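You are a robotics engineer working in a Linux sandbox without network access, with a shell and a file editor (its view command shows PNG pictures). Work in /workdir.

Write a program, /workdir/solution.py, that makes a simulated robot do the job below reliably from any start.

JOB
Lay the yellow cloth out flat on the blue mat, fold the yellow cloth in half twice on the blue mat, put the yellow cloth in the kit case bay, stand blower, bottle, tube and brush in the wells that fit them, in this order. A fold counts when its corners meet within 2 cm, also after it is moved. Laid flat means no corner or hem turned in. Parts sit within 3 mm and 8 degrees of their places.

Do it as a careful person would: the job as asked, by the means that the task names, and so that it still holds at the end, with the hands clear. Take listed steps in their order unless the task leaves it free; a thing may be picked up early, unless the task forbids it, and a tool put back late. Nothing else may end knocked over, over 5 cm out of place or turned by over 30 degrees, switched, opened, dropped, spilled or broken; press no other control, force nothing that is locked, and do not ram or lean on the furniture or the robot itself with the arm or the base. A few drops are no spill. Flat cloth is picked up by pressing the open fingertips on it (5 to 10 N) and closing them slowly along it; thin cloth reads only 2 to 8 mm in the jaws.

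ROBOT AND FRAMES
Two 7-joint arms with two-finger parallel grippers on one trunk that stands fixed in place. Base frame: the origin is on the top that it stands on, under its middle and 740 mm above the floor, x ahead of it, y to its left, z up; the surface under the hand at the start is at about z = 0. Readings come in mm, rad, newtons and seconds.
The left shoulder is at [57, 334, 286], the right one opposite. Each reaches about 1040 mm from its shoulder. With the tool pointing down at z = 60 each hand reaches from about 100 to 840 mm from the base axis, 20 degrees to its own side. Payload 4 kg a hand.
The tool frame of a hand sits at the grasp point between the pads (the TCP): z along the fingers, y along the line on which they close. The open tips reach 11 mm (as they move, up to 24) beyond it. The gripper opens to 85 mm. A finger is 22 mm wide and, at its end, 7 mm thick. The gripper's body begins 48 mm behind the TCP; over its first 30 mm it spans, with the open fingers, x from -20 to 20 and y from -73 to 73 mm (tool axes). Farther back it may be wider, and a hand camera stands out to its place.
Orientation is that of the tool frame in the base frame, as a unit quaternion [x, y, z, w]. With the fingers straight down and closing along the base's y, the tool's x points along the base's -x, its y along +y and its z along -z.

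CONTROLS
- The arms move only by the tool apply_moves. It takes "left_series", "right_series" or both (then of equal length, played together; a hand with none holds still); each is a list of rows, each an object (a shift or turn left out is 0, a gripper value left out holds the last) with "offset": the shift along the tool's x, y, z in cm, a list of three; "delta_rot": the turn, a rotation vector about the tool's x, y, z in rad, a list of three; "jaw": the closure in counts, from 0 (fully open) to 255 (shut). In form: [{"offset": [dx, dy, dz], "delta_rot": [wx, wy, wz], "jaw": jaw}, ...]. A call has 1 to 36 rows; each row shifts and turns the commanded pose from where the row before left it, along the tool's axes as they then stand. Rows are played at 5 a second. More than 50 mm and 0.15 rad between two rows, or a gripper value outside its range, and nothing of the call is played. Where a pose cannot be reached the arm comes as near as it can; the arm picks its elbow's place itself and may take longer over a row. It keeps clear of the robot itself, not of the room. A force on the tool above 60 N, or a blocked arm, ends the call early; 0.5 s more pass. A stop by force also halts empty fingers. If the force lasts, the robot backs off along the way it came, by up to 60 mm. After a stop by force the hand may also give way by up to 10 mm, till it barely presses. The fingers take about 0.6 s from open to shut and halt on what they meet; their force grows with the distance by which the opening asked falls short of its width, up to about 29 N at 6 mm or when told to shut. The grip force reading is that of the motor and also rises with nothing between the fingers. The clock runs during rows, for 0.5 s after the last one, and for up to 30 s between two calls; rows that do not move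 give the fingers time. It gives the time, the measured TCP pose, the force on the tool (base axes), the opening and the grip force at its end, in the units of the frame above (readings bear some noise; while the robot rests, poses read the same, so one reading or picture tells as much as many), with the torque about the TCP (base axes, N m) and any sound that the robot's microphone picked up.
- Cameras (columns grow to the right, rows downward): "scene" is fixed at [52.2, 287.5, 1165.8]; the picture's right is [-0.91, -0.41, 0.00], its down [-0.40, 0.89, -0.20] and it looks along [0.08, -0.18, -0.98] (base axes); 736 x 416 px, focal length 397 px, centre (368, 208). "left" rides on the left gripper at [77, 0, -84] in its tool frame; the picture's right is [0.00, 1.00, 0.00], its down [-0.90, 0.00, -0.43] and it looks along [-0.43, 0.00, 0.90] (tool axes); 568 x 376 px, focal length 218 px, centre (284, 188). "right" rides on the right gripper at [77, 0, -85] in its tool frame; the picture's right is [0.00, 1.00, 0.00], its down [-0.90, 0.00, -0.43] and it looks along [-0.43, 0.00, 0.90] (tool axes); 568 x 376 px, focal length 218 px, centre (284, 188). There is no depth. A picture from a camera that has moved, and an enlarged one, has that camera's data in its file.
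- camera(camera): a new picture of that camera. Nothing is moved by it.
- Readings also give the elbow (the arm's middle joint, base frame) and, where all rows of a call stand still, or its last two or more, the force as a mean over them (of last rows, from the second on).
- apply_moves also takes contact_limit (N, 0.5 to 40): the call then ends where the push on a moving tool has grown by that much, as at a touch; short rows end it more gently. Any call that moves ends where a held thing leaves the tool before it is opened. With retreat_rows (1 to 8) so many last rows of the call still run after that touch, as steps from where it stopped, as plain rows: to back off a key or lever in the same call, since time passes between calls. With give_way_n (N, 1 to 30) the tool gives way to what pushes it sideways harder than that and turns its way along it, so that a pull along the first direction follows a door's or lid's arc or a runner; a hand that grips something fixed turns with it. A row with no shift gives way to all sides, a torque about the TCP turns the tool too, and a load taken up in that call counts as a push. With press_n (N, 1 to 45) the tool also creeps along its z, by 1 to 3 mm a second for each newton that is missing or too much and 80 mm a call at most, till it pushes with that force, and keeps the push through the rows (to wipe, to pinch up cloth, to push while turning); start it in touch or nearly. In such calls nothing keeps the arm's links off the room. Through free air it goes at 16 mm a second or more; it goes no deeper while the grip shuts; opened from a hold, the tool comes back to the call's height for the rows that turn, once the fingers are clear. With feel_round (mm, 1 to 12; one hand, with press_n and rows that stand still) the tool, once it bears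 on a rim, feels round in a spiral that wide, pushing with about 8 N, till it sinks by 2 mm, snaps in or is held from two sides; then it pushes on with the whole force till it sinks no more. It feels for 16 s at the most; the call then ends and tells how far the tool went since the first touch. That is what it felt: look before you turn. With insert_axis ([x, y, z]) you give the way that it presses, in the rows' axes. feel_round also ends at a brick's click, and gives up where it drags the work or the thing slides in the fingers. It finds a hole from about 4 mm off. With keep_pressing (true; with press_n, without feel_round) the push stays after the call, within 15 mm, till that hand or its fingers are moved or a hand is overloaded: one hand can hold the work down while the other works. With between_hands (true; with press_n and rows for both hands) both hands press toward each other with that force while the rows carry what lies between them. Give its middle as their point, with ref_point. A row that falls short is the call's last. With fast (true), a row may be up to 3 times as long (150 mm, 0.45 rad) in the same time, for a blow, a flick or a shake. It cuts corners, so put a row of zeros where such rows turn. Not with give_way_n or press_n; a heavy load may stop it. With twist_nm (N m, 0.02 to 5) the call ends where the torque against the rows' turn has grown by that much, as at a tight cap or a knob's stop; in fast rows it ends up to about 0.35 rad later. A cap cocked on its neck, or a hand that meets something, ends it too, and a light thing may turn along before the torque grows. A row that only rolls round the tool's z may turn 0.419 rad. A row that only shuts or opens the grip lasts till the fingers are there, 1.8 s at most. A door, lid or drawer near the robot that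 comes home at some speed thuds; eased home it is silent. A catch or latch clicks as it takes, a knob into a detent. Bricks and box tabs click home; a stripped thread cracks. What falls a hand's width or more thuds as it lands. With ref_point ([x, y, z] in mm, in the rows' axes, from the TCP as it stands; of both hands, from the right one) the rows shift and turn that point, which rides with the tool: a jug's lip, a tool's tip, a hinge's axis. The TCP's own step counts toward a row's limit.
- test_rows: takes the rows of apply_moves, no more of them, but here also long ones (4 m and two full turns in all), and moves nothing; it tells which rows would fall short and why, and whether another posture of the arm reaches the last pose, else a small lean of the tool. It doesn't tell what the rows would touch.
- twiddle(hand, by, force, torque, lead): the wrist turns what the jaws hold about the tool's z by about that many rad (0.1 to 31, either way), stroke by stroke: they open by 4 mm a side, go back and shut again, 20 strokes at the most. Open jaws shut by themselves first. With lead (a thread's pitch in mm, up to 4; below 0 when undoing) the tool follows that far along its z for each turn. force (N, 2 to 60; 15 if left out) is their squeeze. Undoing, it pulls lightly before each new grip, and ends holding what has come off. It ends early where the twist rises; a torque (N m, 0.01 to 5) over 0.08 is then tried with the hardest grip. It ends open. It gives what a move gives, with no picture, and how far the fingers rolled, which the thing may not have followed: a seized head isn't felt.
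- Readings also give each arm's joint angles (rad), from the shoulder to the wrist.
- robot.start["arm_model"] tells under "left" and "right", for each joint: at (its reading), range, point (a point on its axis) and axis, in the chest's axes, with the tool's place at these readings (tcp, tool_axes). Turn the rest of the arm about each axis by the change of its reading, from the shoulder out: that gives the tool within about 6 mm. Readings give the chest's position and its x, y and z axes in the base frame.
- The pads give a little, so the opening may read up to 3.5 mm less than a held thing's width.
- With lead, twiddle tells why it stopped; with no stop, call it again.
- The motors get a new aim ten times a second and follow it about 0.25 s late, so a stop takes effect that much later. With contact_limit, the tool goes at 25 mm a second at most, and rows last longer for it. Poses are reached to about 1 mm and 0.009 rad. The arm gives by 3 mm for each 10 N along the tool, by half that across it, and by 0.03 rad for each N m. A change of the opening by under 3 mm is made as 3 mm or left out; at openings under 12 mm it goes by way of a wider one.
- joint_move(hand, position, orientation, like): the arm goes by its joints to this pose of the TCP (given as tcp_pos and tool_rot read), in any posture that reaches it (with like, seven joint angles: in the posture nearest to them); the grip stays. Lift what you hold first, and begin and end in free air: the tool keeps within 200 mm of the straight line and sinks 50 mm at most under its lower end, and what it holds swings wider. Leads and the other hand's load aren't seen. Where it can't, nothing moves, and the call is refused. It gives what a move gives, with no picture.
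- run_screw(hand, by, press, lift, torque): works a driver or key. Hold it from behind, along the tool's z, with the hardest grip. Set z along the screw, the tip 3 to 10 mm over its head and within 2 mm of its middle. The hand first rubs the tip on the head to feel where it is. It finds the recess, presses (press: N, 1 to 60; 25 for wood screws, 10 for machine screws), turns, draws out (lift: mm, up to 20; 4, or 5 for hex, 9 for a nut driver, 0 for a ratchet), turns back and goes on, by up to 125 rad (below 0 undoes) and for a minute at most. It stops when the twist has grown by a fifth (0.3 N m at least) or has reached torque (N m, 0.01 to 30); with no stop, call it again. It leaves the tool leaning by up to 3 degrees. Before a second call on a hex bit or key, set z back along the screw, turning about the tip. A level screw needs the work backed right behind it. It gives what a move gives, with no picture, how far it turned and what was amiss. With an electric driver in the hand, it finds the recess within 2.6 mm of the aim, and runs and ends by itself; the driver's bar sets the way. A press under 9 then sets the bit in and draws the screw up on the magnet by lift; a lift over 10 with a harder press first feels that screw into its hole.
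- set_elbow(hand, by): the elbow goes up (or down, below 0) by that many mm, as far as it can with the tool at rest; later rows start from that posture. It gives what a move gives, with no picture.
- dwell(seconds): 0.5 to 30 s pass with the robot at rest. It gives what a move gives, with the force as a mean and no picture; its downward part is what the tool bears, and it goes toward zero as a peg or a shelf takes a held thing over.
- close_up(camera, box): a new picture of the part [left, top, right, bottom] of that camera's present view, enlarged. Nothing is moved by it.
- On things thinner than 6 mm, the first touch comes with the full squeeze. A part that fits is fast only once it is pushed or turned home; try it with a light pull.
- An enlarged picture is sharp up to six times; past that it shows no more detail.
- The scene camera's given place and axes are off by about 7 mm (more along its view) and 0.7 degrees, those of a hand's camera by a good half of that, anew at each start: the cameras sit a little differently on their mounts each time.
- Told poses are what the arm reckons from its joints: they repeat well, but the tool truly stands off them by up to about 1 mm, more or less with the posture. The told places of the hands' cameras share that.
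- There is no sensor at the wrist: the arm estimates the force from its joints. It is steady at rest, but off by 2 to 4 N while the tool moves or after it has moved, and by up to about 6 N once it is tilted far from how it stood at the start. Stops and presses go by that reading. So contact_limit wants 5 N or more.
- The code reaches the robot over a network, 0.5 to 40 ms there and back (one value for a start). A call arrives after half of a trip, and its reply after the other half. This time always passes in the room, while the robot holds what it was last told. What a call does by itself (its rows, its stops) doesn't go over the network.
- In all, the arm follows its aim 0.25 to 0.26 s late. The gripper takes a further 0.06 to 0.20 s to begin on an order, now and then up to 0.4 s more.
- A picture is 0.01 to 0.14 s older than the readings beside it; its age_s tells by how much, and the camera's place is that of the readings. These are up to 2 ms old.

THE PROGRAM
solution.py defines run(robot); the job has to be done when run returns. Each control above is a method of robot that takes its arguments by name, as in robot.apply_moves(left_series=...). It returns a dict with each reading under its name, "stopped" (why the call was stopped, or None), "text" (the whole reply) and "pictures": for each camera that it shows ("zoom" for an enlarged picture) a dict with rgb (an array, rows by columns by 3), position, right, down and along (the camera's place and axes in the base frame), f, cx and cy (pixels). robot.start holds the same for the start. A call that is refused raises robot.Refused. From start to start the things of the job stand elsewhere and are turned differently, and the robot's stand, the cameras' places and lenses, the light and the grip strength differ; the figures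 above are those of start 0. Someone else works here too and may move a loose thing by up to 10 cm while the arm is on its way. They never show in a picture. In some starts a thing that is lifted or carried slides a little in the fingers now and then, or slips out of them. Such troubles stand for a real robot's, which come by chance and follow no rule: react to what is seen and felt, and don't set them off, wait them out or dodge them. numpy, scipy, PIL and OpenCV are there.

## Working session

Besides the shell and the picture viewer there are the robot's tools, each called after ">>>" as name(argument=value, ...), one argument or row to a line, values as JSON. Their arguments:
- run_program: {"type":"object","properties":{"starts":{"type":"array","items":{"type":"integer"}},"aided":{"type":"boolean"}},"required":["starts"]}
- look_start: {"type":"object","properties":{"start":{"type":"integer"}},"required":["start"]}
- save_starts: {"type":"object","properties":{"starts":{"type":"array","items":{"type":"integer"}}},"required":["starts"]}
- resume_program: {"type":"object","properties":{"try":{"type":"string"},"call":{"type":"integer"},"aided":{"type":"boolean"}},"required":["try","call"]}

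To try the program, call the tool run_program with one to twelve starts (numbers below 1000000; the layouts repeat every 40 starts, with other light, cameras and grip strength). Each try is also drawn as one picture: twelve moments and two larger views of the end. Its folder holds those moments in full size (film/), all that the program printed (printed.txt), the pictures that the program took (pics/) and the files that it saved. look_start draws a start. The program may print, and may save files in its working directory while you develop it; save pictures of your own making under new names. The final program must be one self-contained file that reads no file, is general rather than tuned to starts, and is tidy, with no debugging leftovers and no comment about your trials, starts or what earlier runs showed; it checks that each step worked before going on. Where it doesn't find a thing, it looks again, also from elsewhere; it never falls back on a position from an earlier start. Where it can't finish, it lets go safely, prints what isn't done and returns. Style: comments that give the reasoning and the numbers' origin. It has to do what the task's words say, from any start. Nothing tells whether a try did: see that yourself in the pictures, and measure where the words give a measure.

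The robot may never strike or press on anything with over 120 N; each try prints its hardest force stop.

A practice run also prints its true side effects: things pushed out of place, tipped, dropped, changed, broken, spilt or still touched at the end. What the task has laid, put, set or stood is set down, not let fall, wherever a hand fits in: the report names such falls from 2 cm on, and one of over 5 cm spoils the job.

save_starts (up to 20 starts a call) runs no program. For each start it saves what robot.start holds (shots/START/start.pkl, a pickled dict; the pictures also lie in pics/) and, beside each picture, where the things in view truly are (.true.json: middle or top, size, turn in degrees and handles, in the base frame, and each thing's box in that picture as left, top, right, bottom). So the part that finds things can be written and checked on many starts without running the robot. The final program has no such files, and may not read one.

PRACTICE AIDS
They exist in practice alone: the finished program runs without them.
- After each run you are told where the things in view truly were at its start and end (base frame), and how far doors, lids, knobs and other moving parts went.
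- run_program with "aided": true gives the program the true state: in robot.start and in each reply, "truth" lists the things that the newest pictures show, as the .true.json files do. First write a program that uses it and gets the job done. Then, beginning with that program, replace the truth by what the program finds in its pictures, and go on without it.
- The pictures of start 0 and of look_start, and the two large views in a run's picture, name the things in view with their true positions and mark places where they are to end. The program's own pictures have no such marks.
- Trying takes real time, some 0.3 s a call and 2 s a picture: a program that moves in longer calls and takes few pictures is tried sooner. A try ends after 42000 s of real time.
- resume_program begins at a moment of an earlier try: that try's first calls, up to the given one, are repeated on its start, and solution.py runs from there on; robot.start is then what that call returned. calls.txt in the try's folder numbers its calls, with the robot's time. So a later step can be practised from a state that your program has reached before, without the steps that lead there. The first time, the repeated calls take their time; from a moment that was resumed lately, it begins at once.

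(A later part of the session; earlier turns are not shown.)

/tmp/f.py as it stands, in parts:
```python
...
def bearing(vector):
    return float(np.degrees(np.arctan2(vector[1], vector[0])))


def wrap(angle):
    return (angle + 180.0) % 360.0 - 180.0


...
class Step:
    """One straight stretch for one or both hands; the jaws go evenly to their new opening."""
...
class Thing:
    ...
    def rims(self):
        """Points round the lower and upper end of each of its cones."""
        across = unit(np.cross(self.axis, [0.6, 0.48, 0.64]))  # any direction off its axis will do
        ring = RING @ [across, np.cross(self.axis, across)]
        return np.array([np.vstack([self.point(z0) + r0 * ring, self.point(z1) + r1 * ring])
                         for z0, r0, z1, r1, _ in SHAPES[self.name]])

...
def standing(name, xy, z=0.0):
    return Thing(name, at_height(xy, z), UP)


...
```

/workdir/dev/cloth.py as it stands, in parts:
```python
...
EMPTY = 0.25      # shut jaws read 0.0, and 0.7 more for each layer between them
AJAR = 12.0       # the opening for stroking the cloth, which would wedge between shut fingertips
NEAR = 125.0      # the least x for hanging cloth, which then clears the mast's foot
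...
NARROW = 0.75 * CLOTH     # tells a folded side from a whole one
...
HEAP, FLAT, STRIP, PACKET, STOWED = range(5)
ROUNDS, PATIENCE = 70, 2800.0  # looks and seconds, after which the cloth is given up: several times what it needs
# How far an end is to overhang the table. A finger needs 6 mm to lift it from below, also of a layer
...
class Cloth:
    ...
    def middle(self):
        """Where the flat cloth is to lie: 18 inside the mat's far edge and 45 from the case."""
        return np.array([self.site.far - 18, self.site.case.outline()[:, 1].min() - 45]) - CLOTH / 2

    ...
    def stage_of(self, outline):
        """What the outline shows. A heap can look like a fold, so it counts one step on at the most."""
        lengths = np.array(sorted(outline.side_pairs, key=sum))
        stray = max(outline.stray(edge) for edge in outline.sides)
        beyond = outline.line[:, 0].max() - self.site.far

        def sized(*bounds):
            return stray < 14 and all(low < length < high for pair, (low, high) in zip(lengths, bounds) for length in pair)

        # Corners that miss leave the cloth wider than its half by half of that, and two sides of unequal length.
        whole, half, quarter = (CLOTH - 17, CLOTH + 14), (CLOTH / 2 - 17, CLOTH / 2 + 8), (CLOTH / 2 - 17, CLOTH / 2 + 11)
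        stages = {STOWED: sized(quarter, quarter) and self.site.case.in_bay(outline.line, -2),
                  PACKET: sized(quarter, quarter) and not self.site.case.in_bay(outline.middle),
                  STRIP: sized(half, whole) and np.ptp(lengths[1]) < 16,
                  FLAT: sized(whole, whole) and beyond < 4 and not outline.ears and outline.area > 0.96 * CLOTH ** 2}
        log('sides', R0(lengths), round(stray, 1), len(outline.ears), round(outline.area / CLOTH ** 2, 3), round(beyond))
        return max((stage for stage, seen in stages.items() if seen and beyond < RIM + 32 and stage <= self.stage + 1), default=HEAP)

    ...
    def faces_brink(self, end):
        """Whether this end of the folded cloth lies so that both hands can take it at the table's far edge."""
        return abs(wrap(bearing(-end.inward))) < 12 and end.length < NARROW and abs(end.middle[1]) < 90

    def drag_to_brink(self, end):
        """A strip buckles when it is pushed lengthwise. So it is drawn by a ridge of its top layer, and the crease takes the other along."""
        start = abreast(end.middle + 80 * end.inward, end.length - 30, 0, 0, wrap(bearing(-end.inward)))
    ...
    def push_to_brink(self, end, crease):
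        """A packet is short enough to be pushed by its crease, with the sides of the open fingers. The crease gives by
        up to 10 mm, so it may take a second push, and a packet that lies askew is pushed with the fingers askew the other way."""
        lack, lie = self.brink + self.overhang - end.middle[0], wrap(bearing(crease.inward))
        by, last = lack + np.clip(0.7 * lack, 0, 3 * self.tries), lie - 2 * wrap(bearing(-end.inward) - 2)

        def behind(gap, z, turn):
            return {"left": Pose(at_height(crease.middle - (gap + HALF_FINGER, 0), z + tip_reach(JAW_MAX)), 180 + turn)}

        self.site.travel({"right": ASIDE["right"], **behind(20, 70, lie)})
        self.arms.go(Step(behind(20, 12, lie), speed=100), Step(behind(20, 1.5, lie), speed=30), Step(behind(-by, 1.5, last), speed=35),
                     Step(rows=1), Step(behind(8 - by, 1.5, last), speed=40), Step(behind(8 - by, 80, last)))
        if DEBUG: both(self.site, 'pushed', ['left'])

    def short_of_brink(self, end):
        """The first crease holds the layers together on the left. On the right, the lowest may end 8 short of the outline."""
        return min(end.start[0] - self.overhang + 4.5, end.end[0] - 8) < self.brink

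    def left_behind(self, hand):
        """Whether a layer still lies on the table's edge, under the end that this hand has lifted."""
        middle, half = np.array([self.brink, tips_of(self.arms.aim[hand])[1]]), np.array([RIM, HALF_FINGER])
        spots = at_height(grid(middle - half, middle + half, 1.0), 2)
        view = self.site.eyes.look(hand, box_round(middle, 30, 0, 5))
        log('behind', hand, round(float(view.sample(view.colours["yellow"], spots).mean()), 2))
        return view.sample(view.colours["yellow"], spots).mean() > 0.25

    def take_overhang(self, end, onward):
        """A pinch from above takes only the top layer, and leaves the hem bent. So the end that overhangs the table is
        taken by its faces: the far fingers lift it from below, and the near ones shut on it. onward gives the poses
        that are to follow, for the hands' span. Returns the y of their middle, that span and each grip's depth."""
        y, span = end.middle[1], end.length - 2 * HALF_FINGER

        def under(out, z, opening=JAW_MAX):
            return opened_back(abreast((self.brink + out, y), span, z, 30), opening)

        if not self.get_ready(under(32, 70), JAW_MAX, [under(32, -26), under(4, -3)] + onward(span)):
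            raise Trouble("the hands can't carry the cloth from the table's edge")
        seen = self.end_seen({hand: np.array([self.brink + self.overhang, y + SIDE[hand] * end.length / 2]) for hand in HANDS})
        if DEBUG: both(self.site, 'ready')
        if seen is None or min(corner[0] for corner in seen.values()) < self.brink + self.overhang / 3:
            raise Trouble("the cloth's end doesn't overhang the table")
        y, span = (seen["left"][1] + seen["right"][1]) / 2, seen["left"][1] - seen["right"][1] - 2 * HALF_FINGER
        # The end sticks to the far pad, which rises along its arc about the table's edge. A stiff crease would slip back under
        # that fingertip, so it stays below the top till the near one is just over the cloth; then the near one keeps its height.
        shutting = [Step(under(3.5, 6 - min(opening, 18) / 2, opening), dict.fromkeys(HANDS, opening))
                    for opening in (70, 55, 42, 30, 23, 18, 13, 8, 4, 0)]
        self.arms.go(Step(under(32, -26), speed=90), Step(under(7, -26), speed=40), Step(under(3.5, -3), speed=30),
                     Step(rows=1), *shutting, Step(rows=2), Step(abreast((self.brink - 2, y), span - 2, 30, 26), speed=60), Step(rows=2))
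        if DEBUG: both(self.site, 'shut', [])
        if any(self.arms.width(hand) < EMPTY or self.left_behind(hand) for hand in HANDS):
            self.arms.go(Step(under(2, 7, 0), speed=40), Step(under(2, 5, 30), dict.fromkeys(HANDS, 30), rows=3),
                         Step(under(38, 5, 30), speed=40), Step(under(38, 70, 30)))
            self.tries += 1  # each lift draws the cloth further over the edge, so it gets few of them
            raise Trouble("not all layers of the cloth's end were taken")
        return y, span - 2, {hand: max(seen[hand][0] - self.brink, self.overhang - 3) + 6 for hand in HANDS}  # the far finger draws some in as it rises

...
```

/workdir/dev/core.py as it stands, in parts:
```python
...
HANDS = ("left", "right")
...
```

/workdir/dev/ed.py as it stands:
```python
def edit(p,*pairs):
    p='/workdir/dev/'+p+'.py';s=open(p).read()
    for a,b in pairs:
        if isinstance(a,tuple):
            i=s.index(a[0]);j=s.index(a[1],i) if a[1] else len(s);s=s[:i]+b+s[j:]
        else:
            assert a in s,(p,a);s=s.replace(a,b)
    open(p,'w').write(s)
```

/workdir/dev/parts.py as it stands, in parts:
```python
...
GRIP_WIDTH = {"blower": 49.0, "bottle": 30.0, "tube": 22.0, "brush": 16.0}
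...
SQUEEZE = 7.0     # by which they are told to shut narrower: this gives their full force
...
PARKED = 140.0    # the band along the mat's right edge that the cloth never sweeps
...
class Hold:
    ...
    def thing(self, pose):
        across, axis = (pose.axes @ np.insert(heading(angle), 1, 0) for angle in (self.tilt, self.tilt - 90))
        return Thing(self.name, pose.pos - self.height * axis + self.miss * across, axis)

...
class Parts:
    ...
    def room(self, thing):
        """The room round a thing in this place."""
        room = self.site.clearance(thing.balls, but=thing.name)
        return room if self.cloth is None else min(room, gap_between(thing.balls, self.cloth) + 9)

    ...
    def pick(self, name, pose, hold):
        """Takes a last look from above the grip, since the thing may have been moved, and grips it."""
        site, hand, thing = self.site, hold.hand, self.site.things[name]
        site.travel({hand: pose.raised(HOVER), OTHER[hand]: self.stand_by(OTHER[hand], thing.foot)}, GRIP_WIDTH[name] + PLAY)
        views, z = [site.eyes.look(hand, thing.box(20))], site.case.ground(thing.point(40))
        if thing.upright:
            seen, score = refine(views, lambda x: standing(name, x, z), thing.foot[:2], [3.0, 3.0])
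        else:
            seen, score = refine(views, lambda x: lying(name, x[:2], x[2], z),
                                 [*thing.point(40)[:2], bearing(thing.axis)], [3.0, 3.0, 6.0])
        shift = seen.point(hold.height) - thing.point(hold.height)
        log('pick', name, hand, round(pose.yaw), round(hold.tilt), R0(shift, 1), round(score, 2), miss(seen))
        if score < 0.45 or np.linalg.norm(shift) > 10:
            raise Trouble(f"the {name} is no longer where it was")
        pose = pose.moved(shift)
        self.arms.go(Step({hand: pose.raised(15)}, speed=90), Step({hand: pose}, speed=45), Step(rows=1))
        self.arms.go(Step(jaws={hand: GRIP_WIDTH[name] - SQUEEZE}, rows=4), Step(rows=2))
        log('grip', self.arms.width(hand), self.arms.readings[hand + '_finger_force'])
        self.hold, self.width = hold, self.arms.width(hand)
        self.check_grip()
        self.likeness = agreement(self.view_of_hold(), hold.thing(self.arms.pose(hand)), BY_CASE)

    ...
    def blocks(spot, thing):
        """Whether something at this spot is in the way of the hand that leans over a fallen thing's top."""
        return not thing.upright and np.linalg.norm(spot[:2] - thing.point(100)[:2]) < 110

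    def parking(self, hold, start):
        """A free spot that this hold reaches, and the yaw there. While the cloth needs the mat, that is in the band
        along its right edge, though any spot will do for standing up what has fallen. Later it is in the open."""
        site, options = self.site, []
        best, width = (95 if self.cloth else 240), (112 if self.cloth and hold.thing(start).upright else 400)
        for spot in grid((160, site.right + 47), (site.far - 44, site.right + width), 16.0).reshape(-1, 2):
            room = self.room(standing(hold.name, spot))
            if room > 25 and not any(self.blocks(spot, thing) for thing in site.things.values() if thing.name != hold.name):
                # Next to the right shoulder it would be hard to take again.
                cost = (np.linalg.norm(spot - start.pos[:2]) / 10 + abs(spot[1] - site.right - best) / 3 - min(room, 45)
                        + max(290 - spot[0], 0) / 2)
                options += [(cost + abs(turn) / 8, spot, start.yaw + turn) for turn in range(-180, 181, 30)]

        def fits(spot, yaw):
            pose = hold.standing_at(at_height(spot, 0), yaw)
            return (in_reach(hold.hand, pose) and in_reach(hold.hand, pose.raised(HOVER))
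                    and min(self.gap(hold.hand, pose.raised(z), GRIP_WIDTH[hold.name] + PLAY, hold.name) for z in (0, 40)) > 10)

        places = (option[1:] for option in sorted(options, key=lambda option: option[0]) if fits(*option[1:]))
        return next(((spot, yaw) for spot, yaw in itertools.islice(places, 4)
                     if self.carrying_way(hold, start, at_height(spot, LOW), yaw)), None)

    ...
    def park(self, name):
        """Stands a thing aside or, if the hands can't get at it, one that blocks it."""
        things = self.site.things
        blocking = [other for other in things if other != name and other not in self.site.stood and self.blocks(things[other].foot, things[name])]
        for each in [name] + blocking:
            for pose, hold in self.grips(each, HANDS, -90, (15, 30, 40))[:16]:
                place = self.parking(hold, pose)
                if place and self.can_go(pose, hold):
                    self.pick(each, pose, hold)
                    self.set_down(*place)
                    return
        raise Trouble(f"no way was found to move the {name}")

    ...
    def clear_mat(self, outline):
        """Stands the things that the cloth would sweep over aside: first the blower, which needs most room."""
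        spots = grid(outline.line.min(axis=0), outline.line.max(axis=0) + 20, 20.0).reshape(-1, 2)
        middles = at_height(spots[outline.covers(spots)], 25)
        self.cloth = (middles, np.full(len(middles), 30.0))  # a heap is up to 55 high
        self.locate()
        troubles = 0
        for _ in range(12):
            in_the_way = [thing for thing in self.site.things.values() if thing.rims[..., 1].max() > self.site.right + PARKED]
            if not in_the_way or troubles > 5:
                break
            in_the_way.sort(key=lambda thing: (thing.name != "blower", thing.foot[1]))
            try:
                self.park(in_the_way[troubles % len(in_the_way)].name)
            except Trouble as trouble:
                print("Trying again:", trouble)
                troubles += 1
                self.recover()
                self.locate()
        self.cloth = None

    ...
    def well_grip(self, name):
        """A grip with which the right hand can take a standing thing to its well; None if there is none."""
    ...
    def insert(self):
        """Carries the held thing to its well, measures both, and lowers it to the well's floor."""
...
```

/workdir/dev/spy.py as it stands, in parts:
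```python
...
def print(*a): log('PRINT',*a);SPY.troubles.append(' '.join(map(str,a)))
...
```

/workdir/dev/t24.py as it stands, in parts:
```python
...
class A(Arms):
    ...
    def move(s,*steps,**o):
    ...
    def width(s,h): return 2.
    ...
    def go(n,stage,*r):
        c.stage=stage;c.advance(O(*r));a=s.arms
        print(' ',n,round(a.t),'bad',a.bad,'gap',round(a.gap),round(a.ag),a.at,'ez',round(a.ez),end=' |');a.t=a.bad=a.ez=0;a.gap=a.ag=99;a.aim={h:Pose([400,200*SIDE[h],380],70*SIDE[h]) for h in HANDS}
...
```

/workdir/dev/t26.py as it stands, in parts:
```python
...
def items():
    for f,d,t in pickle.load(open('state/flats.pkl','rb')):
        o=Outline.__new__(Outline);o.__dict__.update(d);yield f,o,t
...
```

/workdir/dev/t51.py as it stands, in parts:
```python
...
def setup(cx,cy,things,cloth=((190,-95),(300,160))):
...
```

```bash
cd /workdir; ls runs/064_start54; ls runs/064_start54/* | head -30; cat ll lg; f=$(find runs/064_start54 -name 'log*' | head -1); head -50 $f
```

```text
calls.txt
film
film.png
hold077.jpg
hold089.jpg
log.txt
o00.pkl
o00.png
o01.pkl
o01.png
o02.pkl
o02.png
o03.pkl
o03.png
o04.pkl
o04.png
o05.pkl
o05.png
o06.pkl
o06.png
o07.pkl
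o07.png
o08.pkl
o08.png
o09.pkl
o09.png
o10.pkl
o10.png
o11.pkl
o11.png
o12.pkl
o12.png
o13.pkl
o13.png
pics
printed.txt
scan0.pkl
scan1.pkl
scan2.pkl
scan3.pkl
scan4.pkl
solution.py
runs/064_start54/calls.txt
runs/064_start54/film.png
runs/064_start54/hold077.jpg
runs/064_start54/hold089.jpg
runs/064_start54/log.txt
runs/064_start54/o00.pkl
runs/064_start54/o00.png
runs/064_start54/o01.pkl
runs/064_start54/o01.png
runs/064_start54/o02.pkl
runs/064_start54/o02.png
runs/064_start54/o03.pkl
runs/064_start54/o03.png
runs/064_start54/o04.pkl
runs/064_start54/o04.png
runs/064_start54/o05.pkl
runs/064_start54/o05.png
runs/064_start54/o06.pkl
runs/064_start54/o06.png
runs/064_start54/o07.pkl
runs/064_start54/o07.png
runs/064_start54/o08.pkl
runs/064_start54/o08.png
runs/064_start54/o09.pkl
runs/064_start54/o09.png
runs/064_start54/o10.pkl
runs/064_start54/o10.png
runs/064_start54/o11.pkl
runs/064_start54/o11.png
runs/064_start54/o12.pkl
#!/bin/bash
cd /workdir; d=$(ls -d runs/*_start* | tail -1); grep -vE "look" $d/log.txt | cut -c1-${1:-170} | tr -d "'" ; python3 mont.py pics/a.png 3 340 $d/o0[1-6].png
#!/bin/bash
# cloth log digest
sed -n '/CLEARED/,$p' runs/$1/log.txt | grep -v "elbow\|look o\|shift\| way \|^ \|^Trace\|^$\|During\|Traceback" | sed 's/np.float64//g; s/; another posture.*//; s/the commanded pose.*//; s/(1 is at the shoulder)//' | awk '/test:/{if(t++)next} !/test:/{t=0} {print}' | cut -c1-${2:-150}
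#0 0s unwind left 77
#1 4s unwind right 50
#23 25s unwind right 50
#36 36s look o00
#48 38s locate {'blower': ('[389,-134,0]', True, 0.94, 'err[-1.0,0.8,0.0]'), 'bottle': ('[441,-219,0]', True, 0.7, 'err[0.0,0.8,0.0]'), 'tube': ('[324,-276,0]', True, 0.93, 'err[0.2,0.7,0.0]'), 'brush': ('[232,-165,0]', True, 0.84, 'err[0.0,0.2,0.0]')}
#52 42s pick blower right -90 30 [0.4,-0.4,0.0] 0.97 err[-0.6,0.4,0.0]
#54 47s    ! ['stopped in row 6 (right hand): the held thing left the tool; the commanded pose is now the measured one']
#54 47s PRINT Trying again: a move ended early: stopped in row 6 (right hand): the held thing left the tool; the commanded pose is now the measured one
#68 54s locate {'blower': ('[389,-134,0]', True, 0.93, 'err[0.4,0.8,0.0]'), 'bottle': ('[441,-219,0]', True, 0.7, 'err[-0.0,0.9,0.0]'), 'tube': ('[324,-277,0]', True, 0.93, 'err[-0.1,0.3,0.0]'), 'brush': ('[231,-165,0]', True, 0.85, 'err[-0.5,0.4,0.0]')}
#72 58s pick bottle right -90 15 [-0.2,-0.6,0.0] 0.72 err[-0.2,0.3,0.0]
#74 62s grip 29.2 42.1
#77 64s hold 0.79 0.79 true err[-0.0,0.6,-0.1]
#80 69s stands bottle [0.4,0.2] 0.72 err[-0.6,0.7,0.0]
#84 72s pick brush right -45 15 [0.4,-0.2,0.0] 0.72 err[-0.1,0.3,0.0]
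#86 76s grip 15.6 44.3
#89 82s hold 0.72 0.68 true err[-0.8,0.2,-0.3]
#92 87s stands brush [-0.2,-0.4] 0.72 err[-0.2,0.0,0.0]
#92 87s PRINT Trying again: no way was found to move the blower
#106 94s locate {'blower': ('[389,-134,0]', True, 0.94, 'err[-0.2,0.7,0.0]'), 'bottle': ('[449,-277,0]', True, 0.7, 'err[-0.3,0.4,0.0]'), 'tube': ('[324,-277,0]', True, 0.93, 'err[0.3,0.1,0.0]'), 'brush': ('[384,-276,0]', True, 0.81, 'err[0.1,0.8,0.0]')}
#106 94s PRINT Trying again: no way was found to move the blower
#120 100s locate {'blower': ('[389,-134,0]', True, 0.93, 'err[0.3,0.7,0.0]'), 'bottle': ('[448,-276,0]', True, 0.69, 'err[-0.7,1.0,0.0]'), 'tube': ('[324,-277,0]', True, 0.94, 'err[-0.1,0.3,0.0]'), 'brush': ('[383,-276,0]', True, 0.81, 'err[-0.8,0.7,0.0]')}
#120 100s PRINT Trying again: no way was found to move the blower
#134 106s locate {'blower': ('[389,-134,0]', True, 0.94, 'err[-0.4,0.7,0.0]'), 'bottle': ('[449,-276,0]', True, 0.69, 'err[-0.5,0.5,0.0]'), 'tube': ('[324,-276,0]', True, 0.93, 'err[-0.0,0.7,0.0]'), 'brush': ('[384,-276,0]', True, 0.82, 'err[-0.3,0.7,0.0]')}
#134 106s PRINT Trying again: no way was found to move the blower
#148 112s locate {'blower': ('[389,-134,0]', True, 0.93, 'err[-0.3,0.7,0.0]'), 'bottle': ('[449,-276,0]', True, 0.7, 'err[-0.5,0.8,0.0]'), 'tube': ('[324,-277,0]', True, 0.94, 'err[0.0,0.2,0.0]'), 'brush': ('[384,-276,0]', True, 0.82, 'err[-0.3,0.9,0.0]')}
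#148 112s PRINT Trying again: no way was found to move the blower
#162 118s locate {'blower': ('[389,-134,0]', True, 0.94, 'err[-0.3,0.8,0.0]'), 'bottle': ('[449,-276,0]', True, 0.69, 'err[-0.4,0.6,0.0]'), 'tube': ('[324,-277,0]', True, 0.93, 'err[0.0,0.2,0.0]'), 'brush': ('[384,-276,0]', True, 0.81, 'err[-0.2,0.8,0.0]')}
#174 127s look o01
#174 127s sides [[140,61],[291,192]] 63.7 2 0.173 -243
#174 127s STAGE 0 [[245,-88,1],[227,0,11],[276,157,1],[225,10,47]] top 71 open 0.19 
#174 127s corner [228,137,24] 30.0 [0,0] [52,127,137,226]
#177 136s pinch [1.7]
#201 166s tips [[289,6],[234,3],[250,3],[258,2]]
#204 194s snatch 289 3.7 53 [353,7,202] -62 1.7
#205 198s level 267 [1.7, 0.7]
#219 212s look o02
#219 212s sides [[130,276],[312,321]] 13.3 2 0.623 -75
#219 212s STAGE 0 [[307,-165,1],[459,109,2],[252,227,4],[354,9,6]] top 26 open 0.61 
#219 212s spread 309 faces -29 to 0
#219 212s unwind left 32
#220 215s unwind right 48
#224 221s way 6 [(61, 0), (-119, 0), (90, 0), (-90, 0)]
#225 221s shift [0,0] 0.97
#226 221s shift [0,-1] 0.99
#227 226s pinch [1.7, 1.7]
#242 248s look o03
#242 248s sides [[302,308],[314,302]] 19.1 1 0.976 -17
#242 248s STAGE 0 [[488,-110,1],[515,193,3],[210,214,1],[209,-97,1]] top 13 open 0.94 
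#242 248s sweep right [508,-109] 19
#257 264s look o04
```

```bash
cd /workdir/dev; cp cloth.py cloth_v064.py; cp parts.py parts_v064.py; cat > /tmp/e.py <<'EOF'
import sys; sys.path.insert(0,'/workdir/dev')
from ed import edit
edit('parts',
('''        self.arms.go(Step(jaws={hand: GRIP_WIDTH[name] - SQUEEZE}, rows=4), Step(rows=2))
''','''        shut = Step(jaws={hand: GRIP_WIDTH[name] - SQUEEZE}, rows=4), Step(rows=2)
        if self.arms.move(*shut):  # a soft thing that gives in the jaws can end the call as if it had left them
            self.arms.move(*shut)
'''),
('''    def parking(self, hold, start):
''','''    def in_the_way(self, thing):
        return thing.rims[..., 1].max() > self.site.right + PARKED

    def kept_for_blower(self, spot):
        """The blower is held at a tilt at which the arm can't stand it near the shoulder. So till it is
        out of the cloth's way, the band's far end is kept for it and the open hand."""
        site = self.site
        return (self.cloth is not None and self.in_the_way(site.things["blower"])
                and spot[0] > site.far - 140 and spot[1] < site.right + PARKED + 40)

    def parking(self, hold, start):
'''),
('''            if room > 25 and not any(self.blocks(spot, thing) for thing in site.things.values() if thing.name != hold.name):
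''','''            needed = (any(self.blocks(spot, thing) for thing in site.things.values() if thing.name != hold.name)
                      or hold.name != "blower" and self.kept_for_blower(spot))
            if room > 25 and not needed:
'''),
('''        """Stands a thing aside or, if the hands can't get at it, one that blocks it."""
        things = self.site.things
        blocking = [other for other in things if other != name and other not in self.site.stood and self.blocks(things[other].foot, things[name])]
''','''        """Stands a thing aside or, if that can't be done, one that blocks it or takes up its room."""
        things = self.site.things
        blocking = [other for other, thing in things.items() if other != name and other not in self.site.stood
                    and (self.blocks(thing.foot, things[name]) or name == "blower" and self.kept_for_blower(thing.foot))]
'''),
('''            in_the_way = [thing for thing in self.site.things.values() if thing.rims[..., 1].max() > self.site.right + PARKED]
            if not in_the_way or troubles > 5:
                break
            in_the_way.sort(key=lambda thing: (thing.name != "blower", thing.foot[1]))
            try:
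                self.park(in_the_way[troubles % len(in_the_way)].name)
''','''            waiting = sorted(filter(self.in_the_way, self.site.things.values()), key=lambda thing: (thing.name != "blower", thing.foot[1]))
            if not waiting or troubles > 5:
                break
            try:
                self.park(waiting[troubles % len(waiting)].name)
'''))
edit('cloth',
('ROUNDS, PATIENCE = 70, 2800.0','ROUNDS, PATIENCE = 70, 2200.0'),
('STRIP: sized(half, whole) and np.ptp(lengths[1]) < 16,','STRIP: sized(half, whole) and np.ptp(lengths[0]) < 11 and np.ptp(lengths[1]) < 16,'),
('''        """Whether this end of the folded cloth lies so that both hands can take it at the table's far edge."""
        return abs(wrap(bearing(-end.inward))) < 12 and end.length < NARROW and abs(end.middle[1]) < 90
''','''        """Whether this end of the folded cloth lies so that both hands can take it at the table's far edge.
        A packet that still has to be pushed there is set straight by that."""
        skew = 25 if self.stage == PACKET and self.short_of_brink(end) else 12
        return abs(wrap(bearing(-end.inward))) < skew and end.length < NARROW and abs(end.middle[1]) < 90
'''),
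('''        by, last = lack + np.clip(0.7 * lack, 0, 3 * self.tries), lie - 2 * wrap(bearing(-end.inward) - 2)
''','''        skew = wrap(bearing(-end.inward) - 2)
        by, last = lack + np.clip(0.7 * lack, 0, 3 * self.tries), lie - skew - np.clip(skew, -5, 5)
'''),
('''Step(behind(20, 1.5, lie), speed=30), Step(behind(-by, 1.5, last), speed=35),
                     Step(rows=1), Step(behind(8 - by, 1.5, last), speed=40)''','''Step(behind(20, 0.5, lie), speed=30), Step(behind(-by, 0.5, last), speed=35),
                     Step(rows=1), Step(behind(8 - by, 0.5, last), speed=40)'''),
('''        if any(self.arms.width(hand) < EMPTY or self.left_behind(hand) for hand in HANDS):
''','''        if any(not EMPTY < self.arms.width(hand) < BUNCHED or self.left_behind(hand) for hand in HANDS):
'''),
('''AJAR = 12.0 ''','''BUNCHED = 7.0     # four layers and their creases read less, as long as they lie flat
AJAR = 12.0 '''))
EOF
python3 /tmp/e.py; cat > t52.py <<'EOF'
from t51 import *
import sys
def sim(cx,cy,things):
    s,p=setup(cx,cy,things)
    p.can_go=lambda *a:True
    st={}
    def pick(name,pose,hold): st['n']=name
    def set_down(spot,yaw):
        print('  ',st['n'],np.round(s.things[st['n']].foot[:2]),'->',spot,yaw); s.things[st['n']]=standing(st['n'],spot)
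    p.pick,p.set_down=pick,set_down
    tr=0
    for _ in range(12):
        w=sorted(filter(p.in_the_way,s.things.values()),key=lambda t:(t.name!='blower',t.foot[1]))
        if not w or tr>5:break
        t=time.time()
        try:p.park(w[tr%len(w)].name)
        except Trouble as e: print('  ',e);tr+=1
    p.cloth=None
    s.arms.can_follow=lambda *a:True
    print('left',[t.name for t in s.things.values() if p.in_the_way(t)],'wellgrips',{n:p.well_grip(n) is not None for n in s.things})
sim(345,360,dict(blower=(389,-134),bottle=(449,-276),tube=(324,-277),brush=(384,-277)))
sim(345,360,dict(blower=(389,-134),bottle=(441,-219),tube=(324,-277),brush=(232,-165)))
sim(345,360,dict(blower=(389,-134),bottle=(441,-290),tube=(334,-287),brush=(232,-165)))
sim(295,260,dict(blower=(339,-234),bottle=(401,-390),tube=(304,-387),brush=(232,-265)))
EOF
time python3 t52.py; python3 t24.py 0 | tail -15; grep -h "STAGE 2" -B1 ../runs/06[14]*/log.txt | grep sides | cut -c1-80
```

```text
   bottle [ 449. -276.] -> [ 256. -261.] -44.99999999999997
   blower [ 389. -134.] -> [ 464. -277.] -89.99999999999994
left [] wellgrips {'blower': True, 'bottle': True, 'tube': True, 'brush': True}
   blower [ 389. -134.] -> [ 480. -293.] -89.99999999999994
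   bottle [ 441. -219.] -> [ 400. -277.] -135.00000000000006
   brush [ 232. -165.] -> [ 256. -277.] -44.99999999999997
left [] wellgrips {'blower': True, 'bottle': True, 'tube': True, 'brush': True}
   blower [ 389. -134.] -> [ 384. -325.] -89.99999999999994
   brush [ 232. -165.] -> [ 272. -277.] -44.99999999999997
left [] wellgrips {'blower': True, 'bottle': True, 'tube': True, 'brush': True}
   blower [ 339. -234.] -> [ 224. -377.] 105.0
   brush [ 232. -265.] -> [ 160. -425.] 74.99999999999997
left [] wellgrips {'blower': False, 'bottle': True, 'tube': True, 'brush': False}
  sm 15 bad 0 gap 35 99 None ez 4 |  sm 14 bad 0 gap 30 59 [ 225. -179.   95.] ez 0 |  sm 18 bad 0 gap 30 -121 [168.  80. 190.] ez 0 |  F1 18 bad 0 gap 16 39 [257. -58. 215.] ez 4 |  T2 37 bad 0 gap 29 46 [496. -66.  49.] ez 4 |  push 9 bad 0 gap 72 99 [496. -66.  49.] ez 0 |  stow 31 bad 0 gap 14 46 [547. -67.  52.] ez 4 |
  sm 15 bad 0 gap 35 99 None ez 4 |  sm 14 bad 0 gap 30 59 [225. -83.  93.] ez 0 |  sm 14 bad 0 gap 30 12 [230. 180. 190.] ez 0 |  F1 18 bad 0 gap 53 34 [257. -30. 215.] ez 4 |  T2 37 bad 0 gap 29 46 [496. -66.  49.] ez 4 |  push 9 bad 0 gap 99 99 [496. -66.  49.] ez 0 |   BAD ['right'] [444. 290.  42.] -270 [ 10. -11.] [  52.   73.    0.   28.  -16.   76. -138.]
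  stow 31 bad 1 gap 14 32 [279. 293. 219.] ez 8 |
  sm 15 bad 0 gap 35 84 [ 271. -183.  190.] ez 0 |  sm 13 bad 0 gap 24 30 [ 176. -181.   25.] ez 4 |  sm 14 bad 0 gap 29 24 [ 436. -190.  190.] ez 0 |  F1 18 bad 0 gap 15 12 [ 482. -176.  215.] ez 0 |  T2 38 bad 0 gap 29 46 [446. -66.  49.] ez 0 |  push 9 bad 0 gap 72 99 [446. -66.  49.] ez 0 |  stow 31 bad 0 gap 14 46 [497. -67.  52.] ez 0 |
  sm 15 bad 0 gap 35 92 [334. -88. 190.] ez 4 |  sm 13 bad 0 gap 24 31 [175. -83.  93.] ez 0 |  sm 14 bad 0 gap 30 22 [202. 142. 209.] ez 4 |  F1 19 bad 0 gap 23 12 [ 482. -176.  215.] ez 0 |  T2 38 bad 0 gap 29 46 [446. -66.  49.] ez 0 |  push 9 bad 0 gap 99 99 [446. -66.  49.] ez 0 |  stow 32 bad 0 gap 14 25 [229. 293. 219.] ez 4 |
#519 809s sides [[153,154],[315,315]] 3.0 0 0.508 22
#244 333s sides [[152,154],[318,307]] 7.6 0 0.501 21
#304 481s sides [[154,152],[313,306]] 6.9 0 0.495 19
#266 383s sides [[154,155],[315,310]] 5.4 0 0.505 20
#370 633s sides [[156,152],[312,313]] 9.8 1 0.503 20
#254 355s sides [[152,156],[311,315]] 8.4 0 0.506 28
#266 399s sides [[157,155],[317,312]] 6.4 0 0.513 22
#409 666s sides [[153,155],[320,312]] 6.5 0 0.51 23
#378 610s sides [[149,155],[317,313]] 5.1 0 0.502 22
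#218 298s sides [[156,158],[318,312]] 6.0 0 0.516 22
#294 431s sides [[156,155],[318,312]] 7.4 1 0.514 25
#224 288s sides [[155,152],[318,312]] 6.3 0 0.509 22
#339 505s sides [[153,154],[312,315]] 2.5 0 0.506 22
#395 617s sides [[160,146],[312,312]] 12.0 1 0.506 25
#417 638s sides [[159,146],[312,312]] 11.9 1 0.506 25
#439 658s sides [[160,146],[312,313]] 12.0 1 0.505 25
#461 680s sides [[160,146],[312,313]] 11.6 1 0.506 25
#290 460s sides [[154,155],[316,314]] 3.8 0 0.511 23
#254 378s sides [[155,156],[313,311]] 5.3 0 0.508 23
#595 903s sides [[153,156],[319,311]] 8.1 2 0.51 32
#546 891s sides [[154,151],[312,306]] 4.8 0 0.494 19
#340 530s sides [[155,155],[313,308]] 4.3 0 0.506 24
#210 299s sides [[153,156],[313,311]] 3.2 0 0.506 18
#235 331s sides [[149,153],[314,310]] 4.5 0 0.498 23
#398 628s sides [[153,152],[314,311]] 5.6 1 0.502 24
real	0m8.529s
user	0m8.237s
sys	0m0.108s
```

```bash
cd /workdir; ./final; python3 -m py_compile solution.py; cat > /tmp/chk.py <<'EOF'
import ast,builtins,re,symtable
src=open('/workdir/solution.py').read()
t=ast.parse(src)
top=symtable.symtable(src,'s','exec')
glob={s.get_name() for s in top.get_symbols() if s.is_assigned() or s.is_imported() or s.is_namespace()}
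def walk(tb):
    for s in tb.get_symbols():
        if s.is_global() and s.is_referenced() and s.get_name() not in glob and not hasattr(builtins,s.get_name()): print('UNDEF',tb.get_name(),s.get_name())
        if tb.get_type()=='function' and s.is_local() and not s.is_referenced() and not s.get_name().startswith(('_','.')):
            used=any(s.get_name() in [x.get_name() for x in c.get_symbols() if x.is_free()] for c in tb.get_children())
            if not used: print('unused local',tb.get_name(),tb.get_lineno(),s.get_name())
    for c in tb.get_children(): walk(c)
walk(top)
code=re.sub(r'#.*','',src)
for n in sorted(glob):
    if len(re.findall(r'\b'+n+r'\b',code))<2: print('unused global',n)
for c in ast.walk(t):
    if isinstance(c,ast.ClassDef):
        for f in c.body:
            if isinstance(f,ast.FunctionDef) and not f.name.startswith('__') and not re.search(r'\.'+f.name+r'\b',code): print('unused method',c.name,f.name)
print(max(map(len,src.splitlines())), sum(len(l)>140 for l in src.splitlines()))
EOF
python3 /tmp/chk.py; grep -n -i -E "trial|earlier run|start [0-9]|practice|truth|debug" solution.py
```

```text
2453 lines
unused local hand_balls 157 opening
unused local along_way 187 share
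unused local box_round 453 centre
unused local box_round 453 half
unused local box_round 453 low
unused local box_round 453 high
unused local measure_wells 553 view
unused local measure_wells 553 case
unused local misfit 560 trial
unused local calibrate 586 axis
unused local misfit 611 trial
unused local misfit 611 normals
unused local misfit 611 borders
unused local rims 664 ring
unused local find_thing 771 low
unused local find_thing 771 high
unused local others 814 but
unused local lookout 843 self
unused local lookout 843 y
unused local apart 856 shift
unused local unwind 875 limit
unused local find_case 899 x
unused local find_case 899 y
unused local largest_patch 988 way
unused local __init__ 1019 points
unused local corners 1049 index
unused local sides 1093 tips
unused local side_pairs 1111 self
unused local misses 1197 points
unused local abreast 1279 middle
unused local abreast 1279 span
unused local abreast 1279 z
unused local abreast 1279 lean
unused local abreast 1279 ahead
unused local abreast 1279 aside
unused local opened_back 1287 opening
unused local shifted 1294 xy
unused local shifted 1294 z
unused local spaced 1302 by
unused local look 1378 box
unused local poses_at 1449 index
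unused local trailing_way 1469 top
unused local take 1501 more
unused local handles 1532 cut
unused local smooth 1593 marks
unused local corner_pinch 1618 point
unused local lay_from_air 1681 yaws
unused local lay_from_air 1681 now
unused local lay_from_air 1681 dx
unused local lay_from_air 1681 z
unused local crease_way 1724 up
unused local crease_way 1724 top
unused local end_seen 1777 self
unused local stroke 1856 edge
unused local stroke 1856 span
unused local stroke 1856 turn
unused local follow 1865 y
unused local follow 1865 short
unused local follow 1865 z
unused local follow 1865 lean
unused local trailing 1889 span
unused local gap 2051 hand
unused local parking 2231 cost
unused method Arms force
152 10
561:        trial = Case(x[:2], x[2])
562:        return np.concatenate([trial.well(name) - centre for name, centre in wells.items()]
612:        mounts, trial = dict(zip(HANDS, x[:12].reshape(2, 6) * doubt)), Case(x[12:14], x[14])
617:            truly = np.reshape([trial.well(name) for name in names], (-1, 2))
777:    def best_of(trials, make, steps):
779:        for x in sorted(trials, key=lambda x: -rated(make(x))[0])[:3]:
788:        trials = [(*place, pointing) for place in places for pointing in range(0, 360, 45)]
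789:        fallen = best_of(trials, lambda x: lying(name, x[:2], x[2], ground(x)), [10.0, 10.0, 20.0])
```

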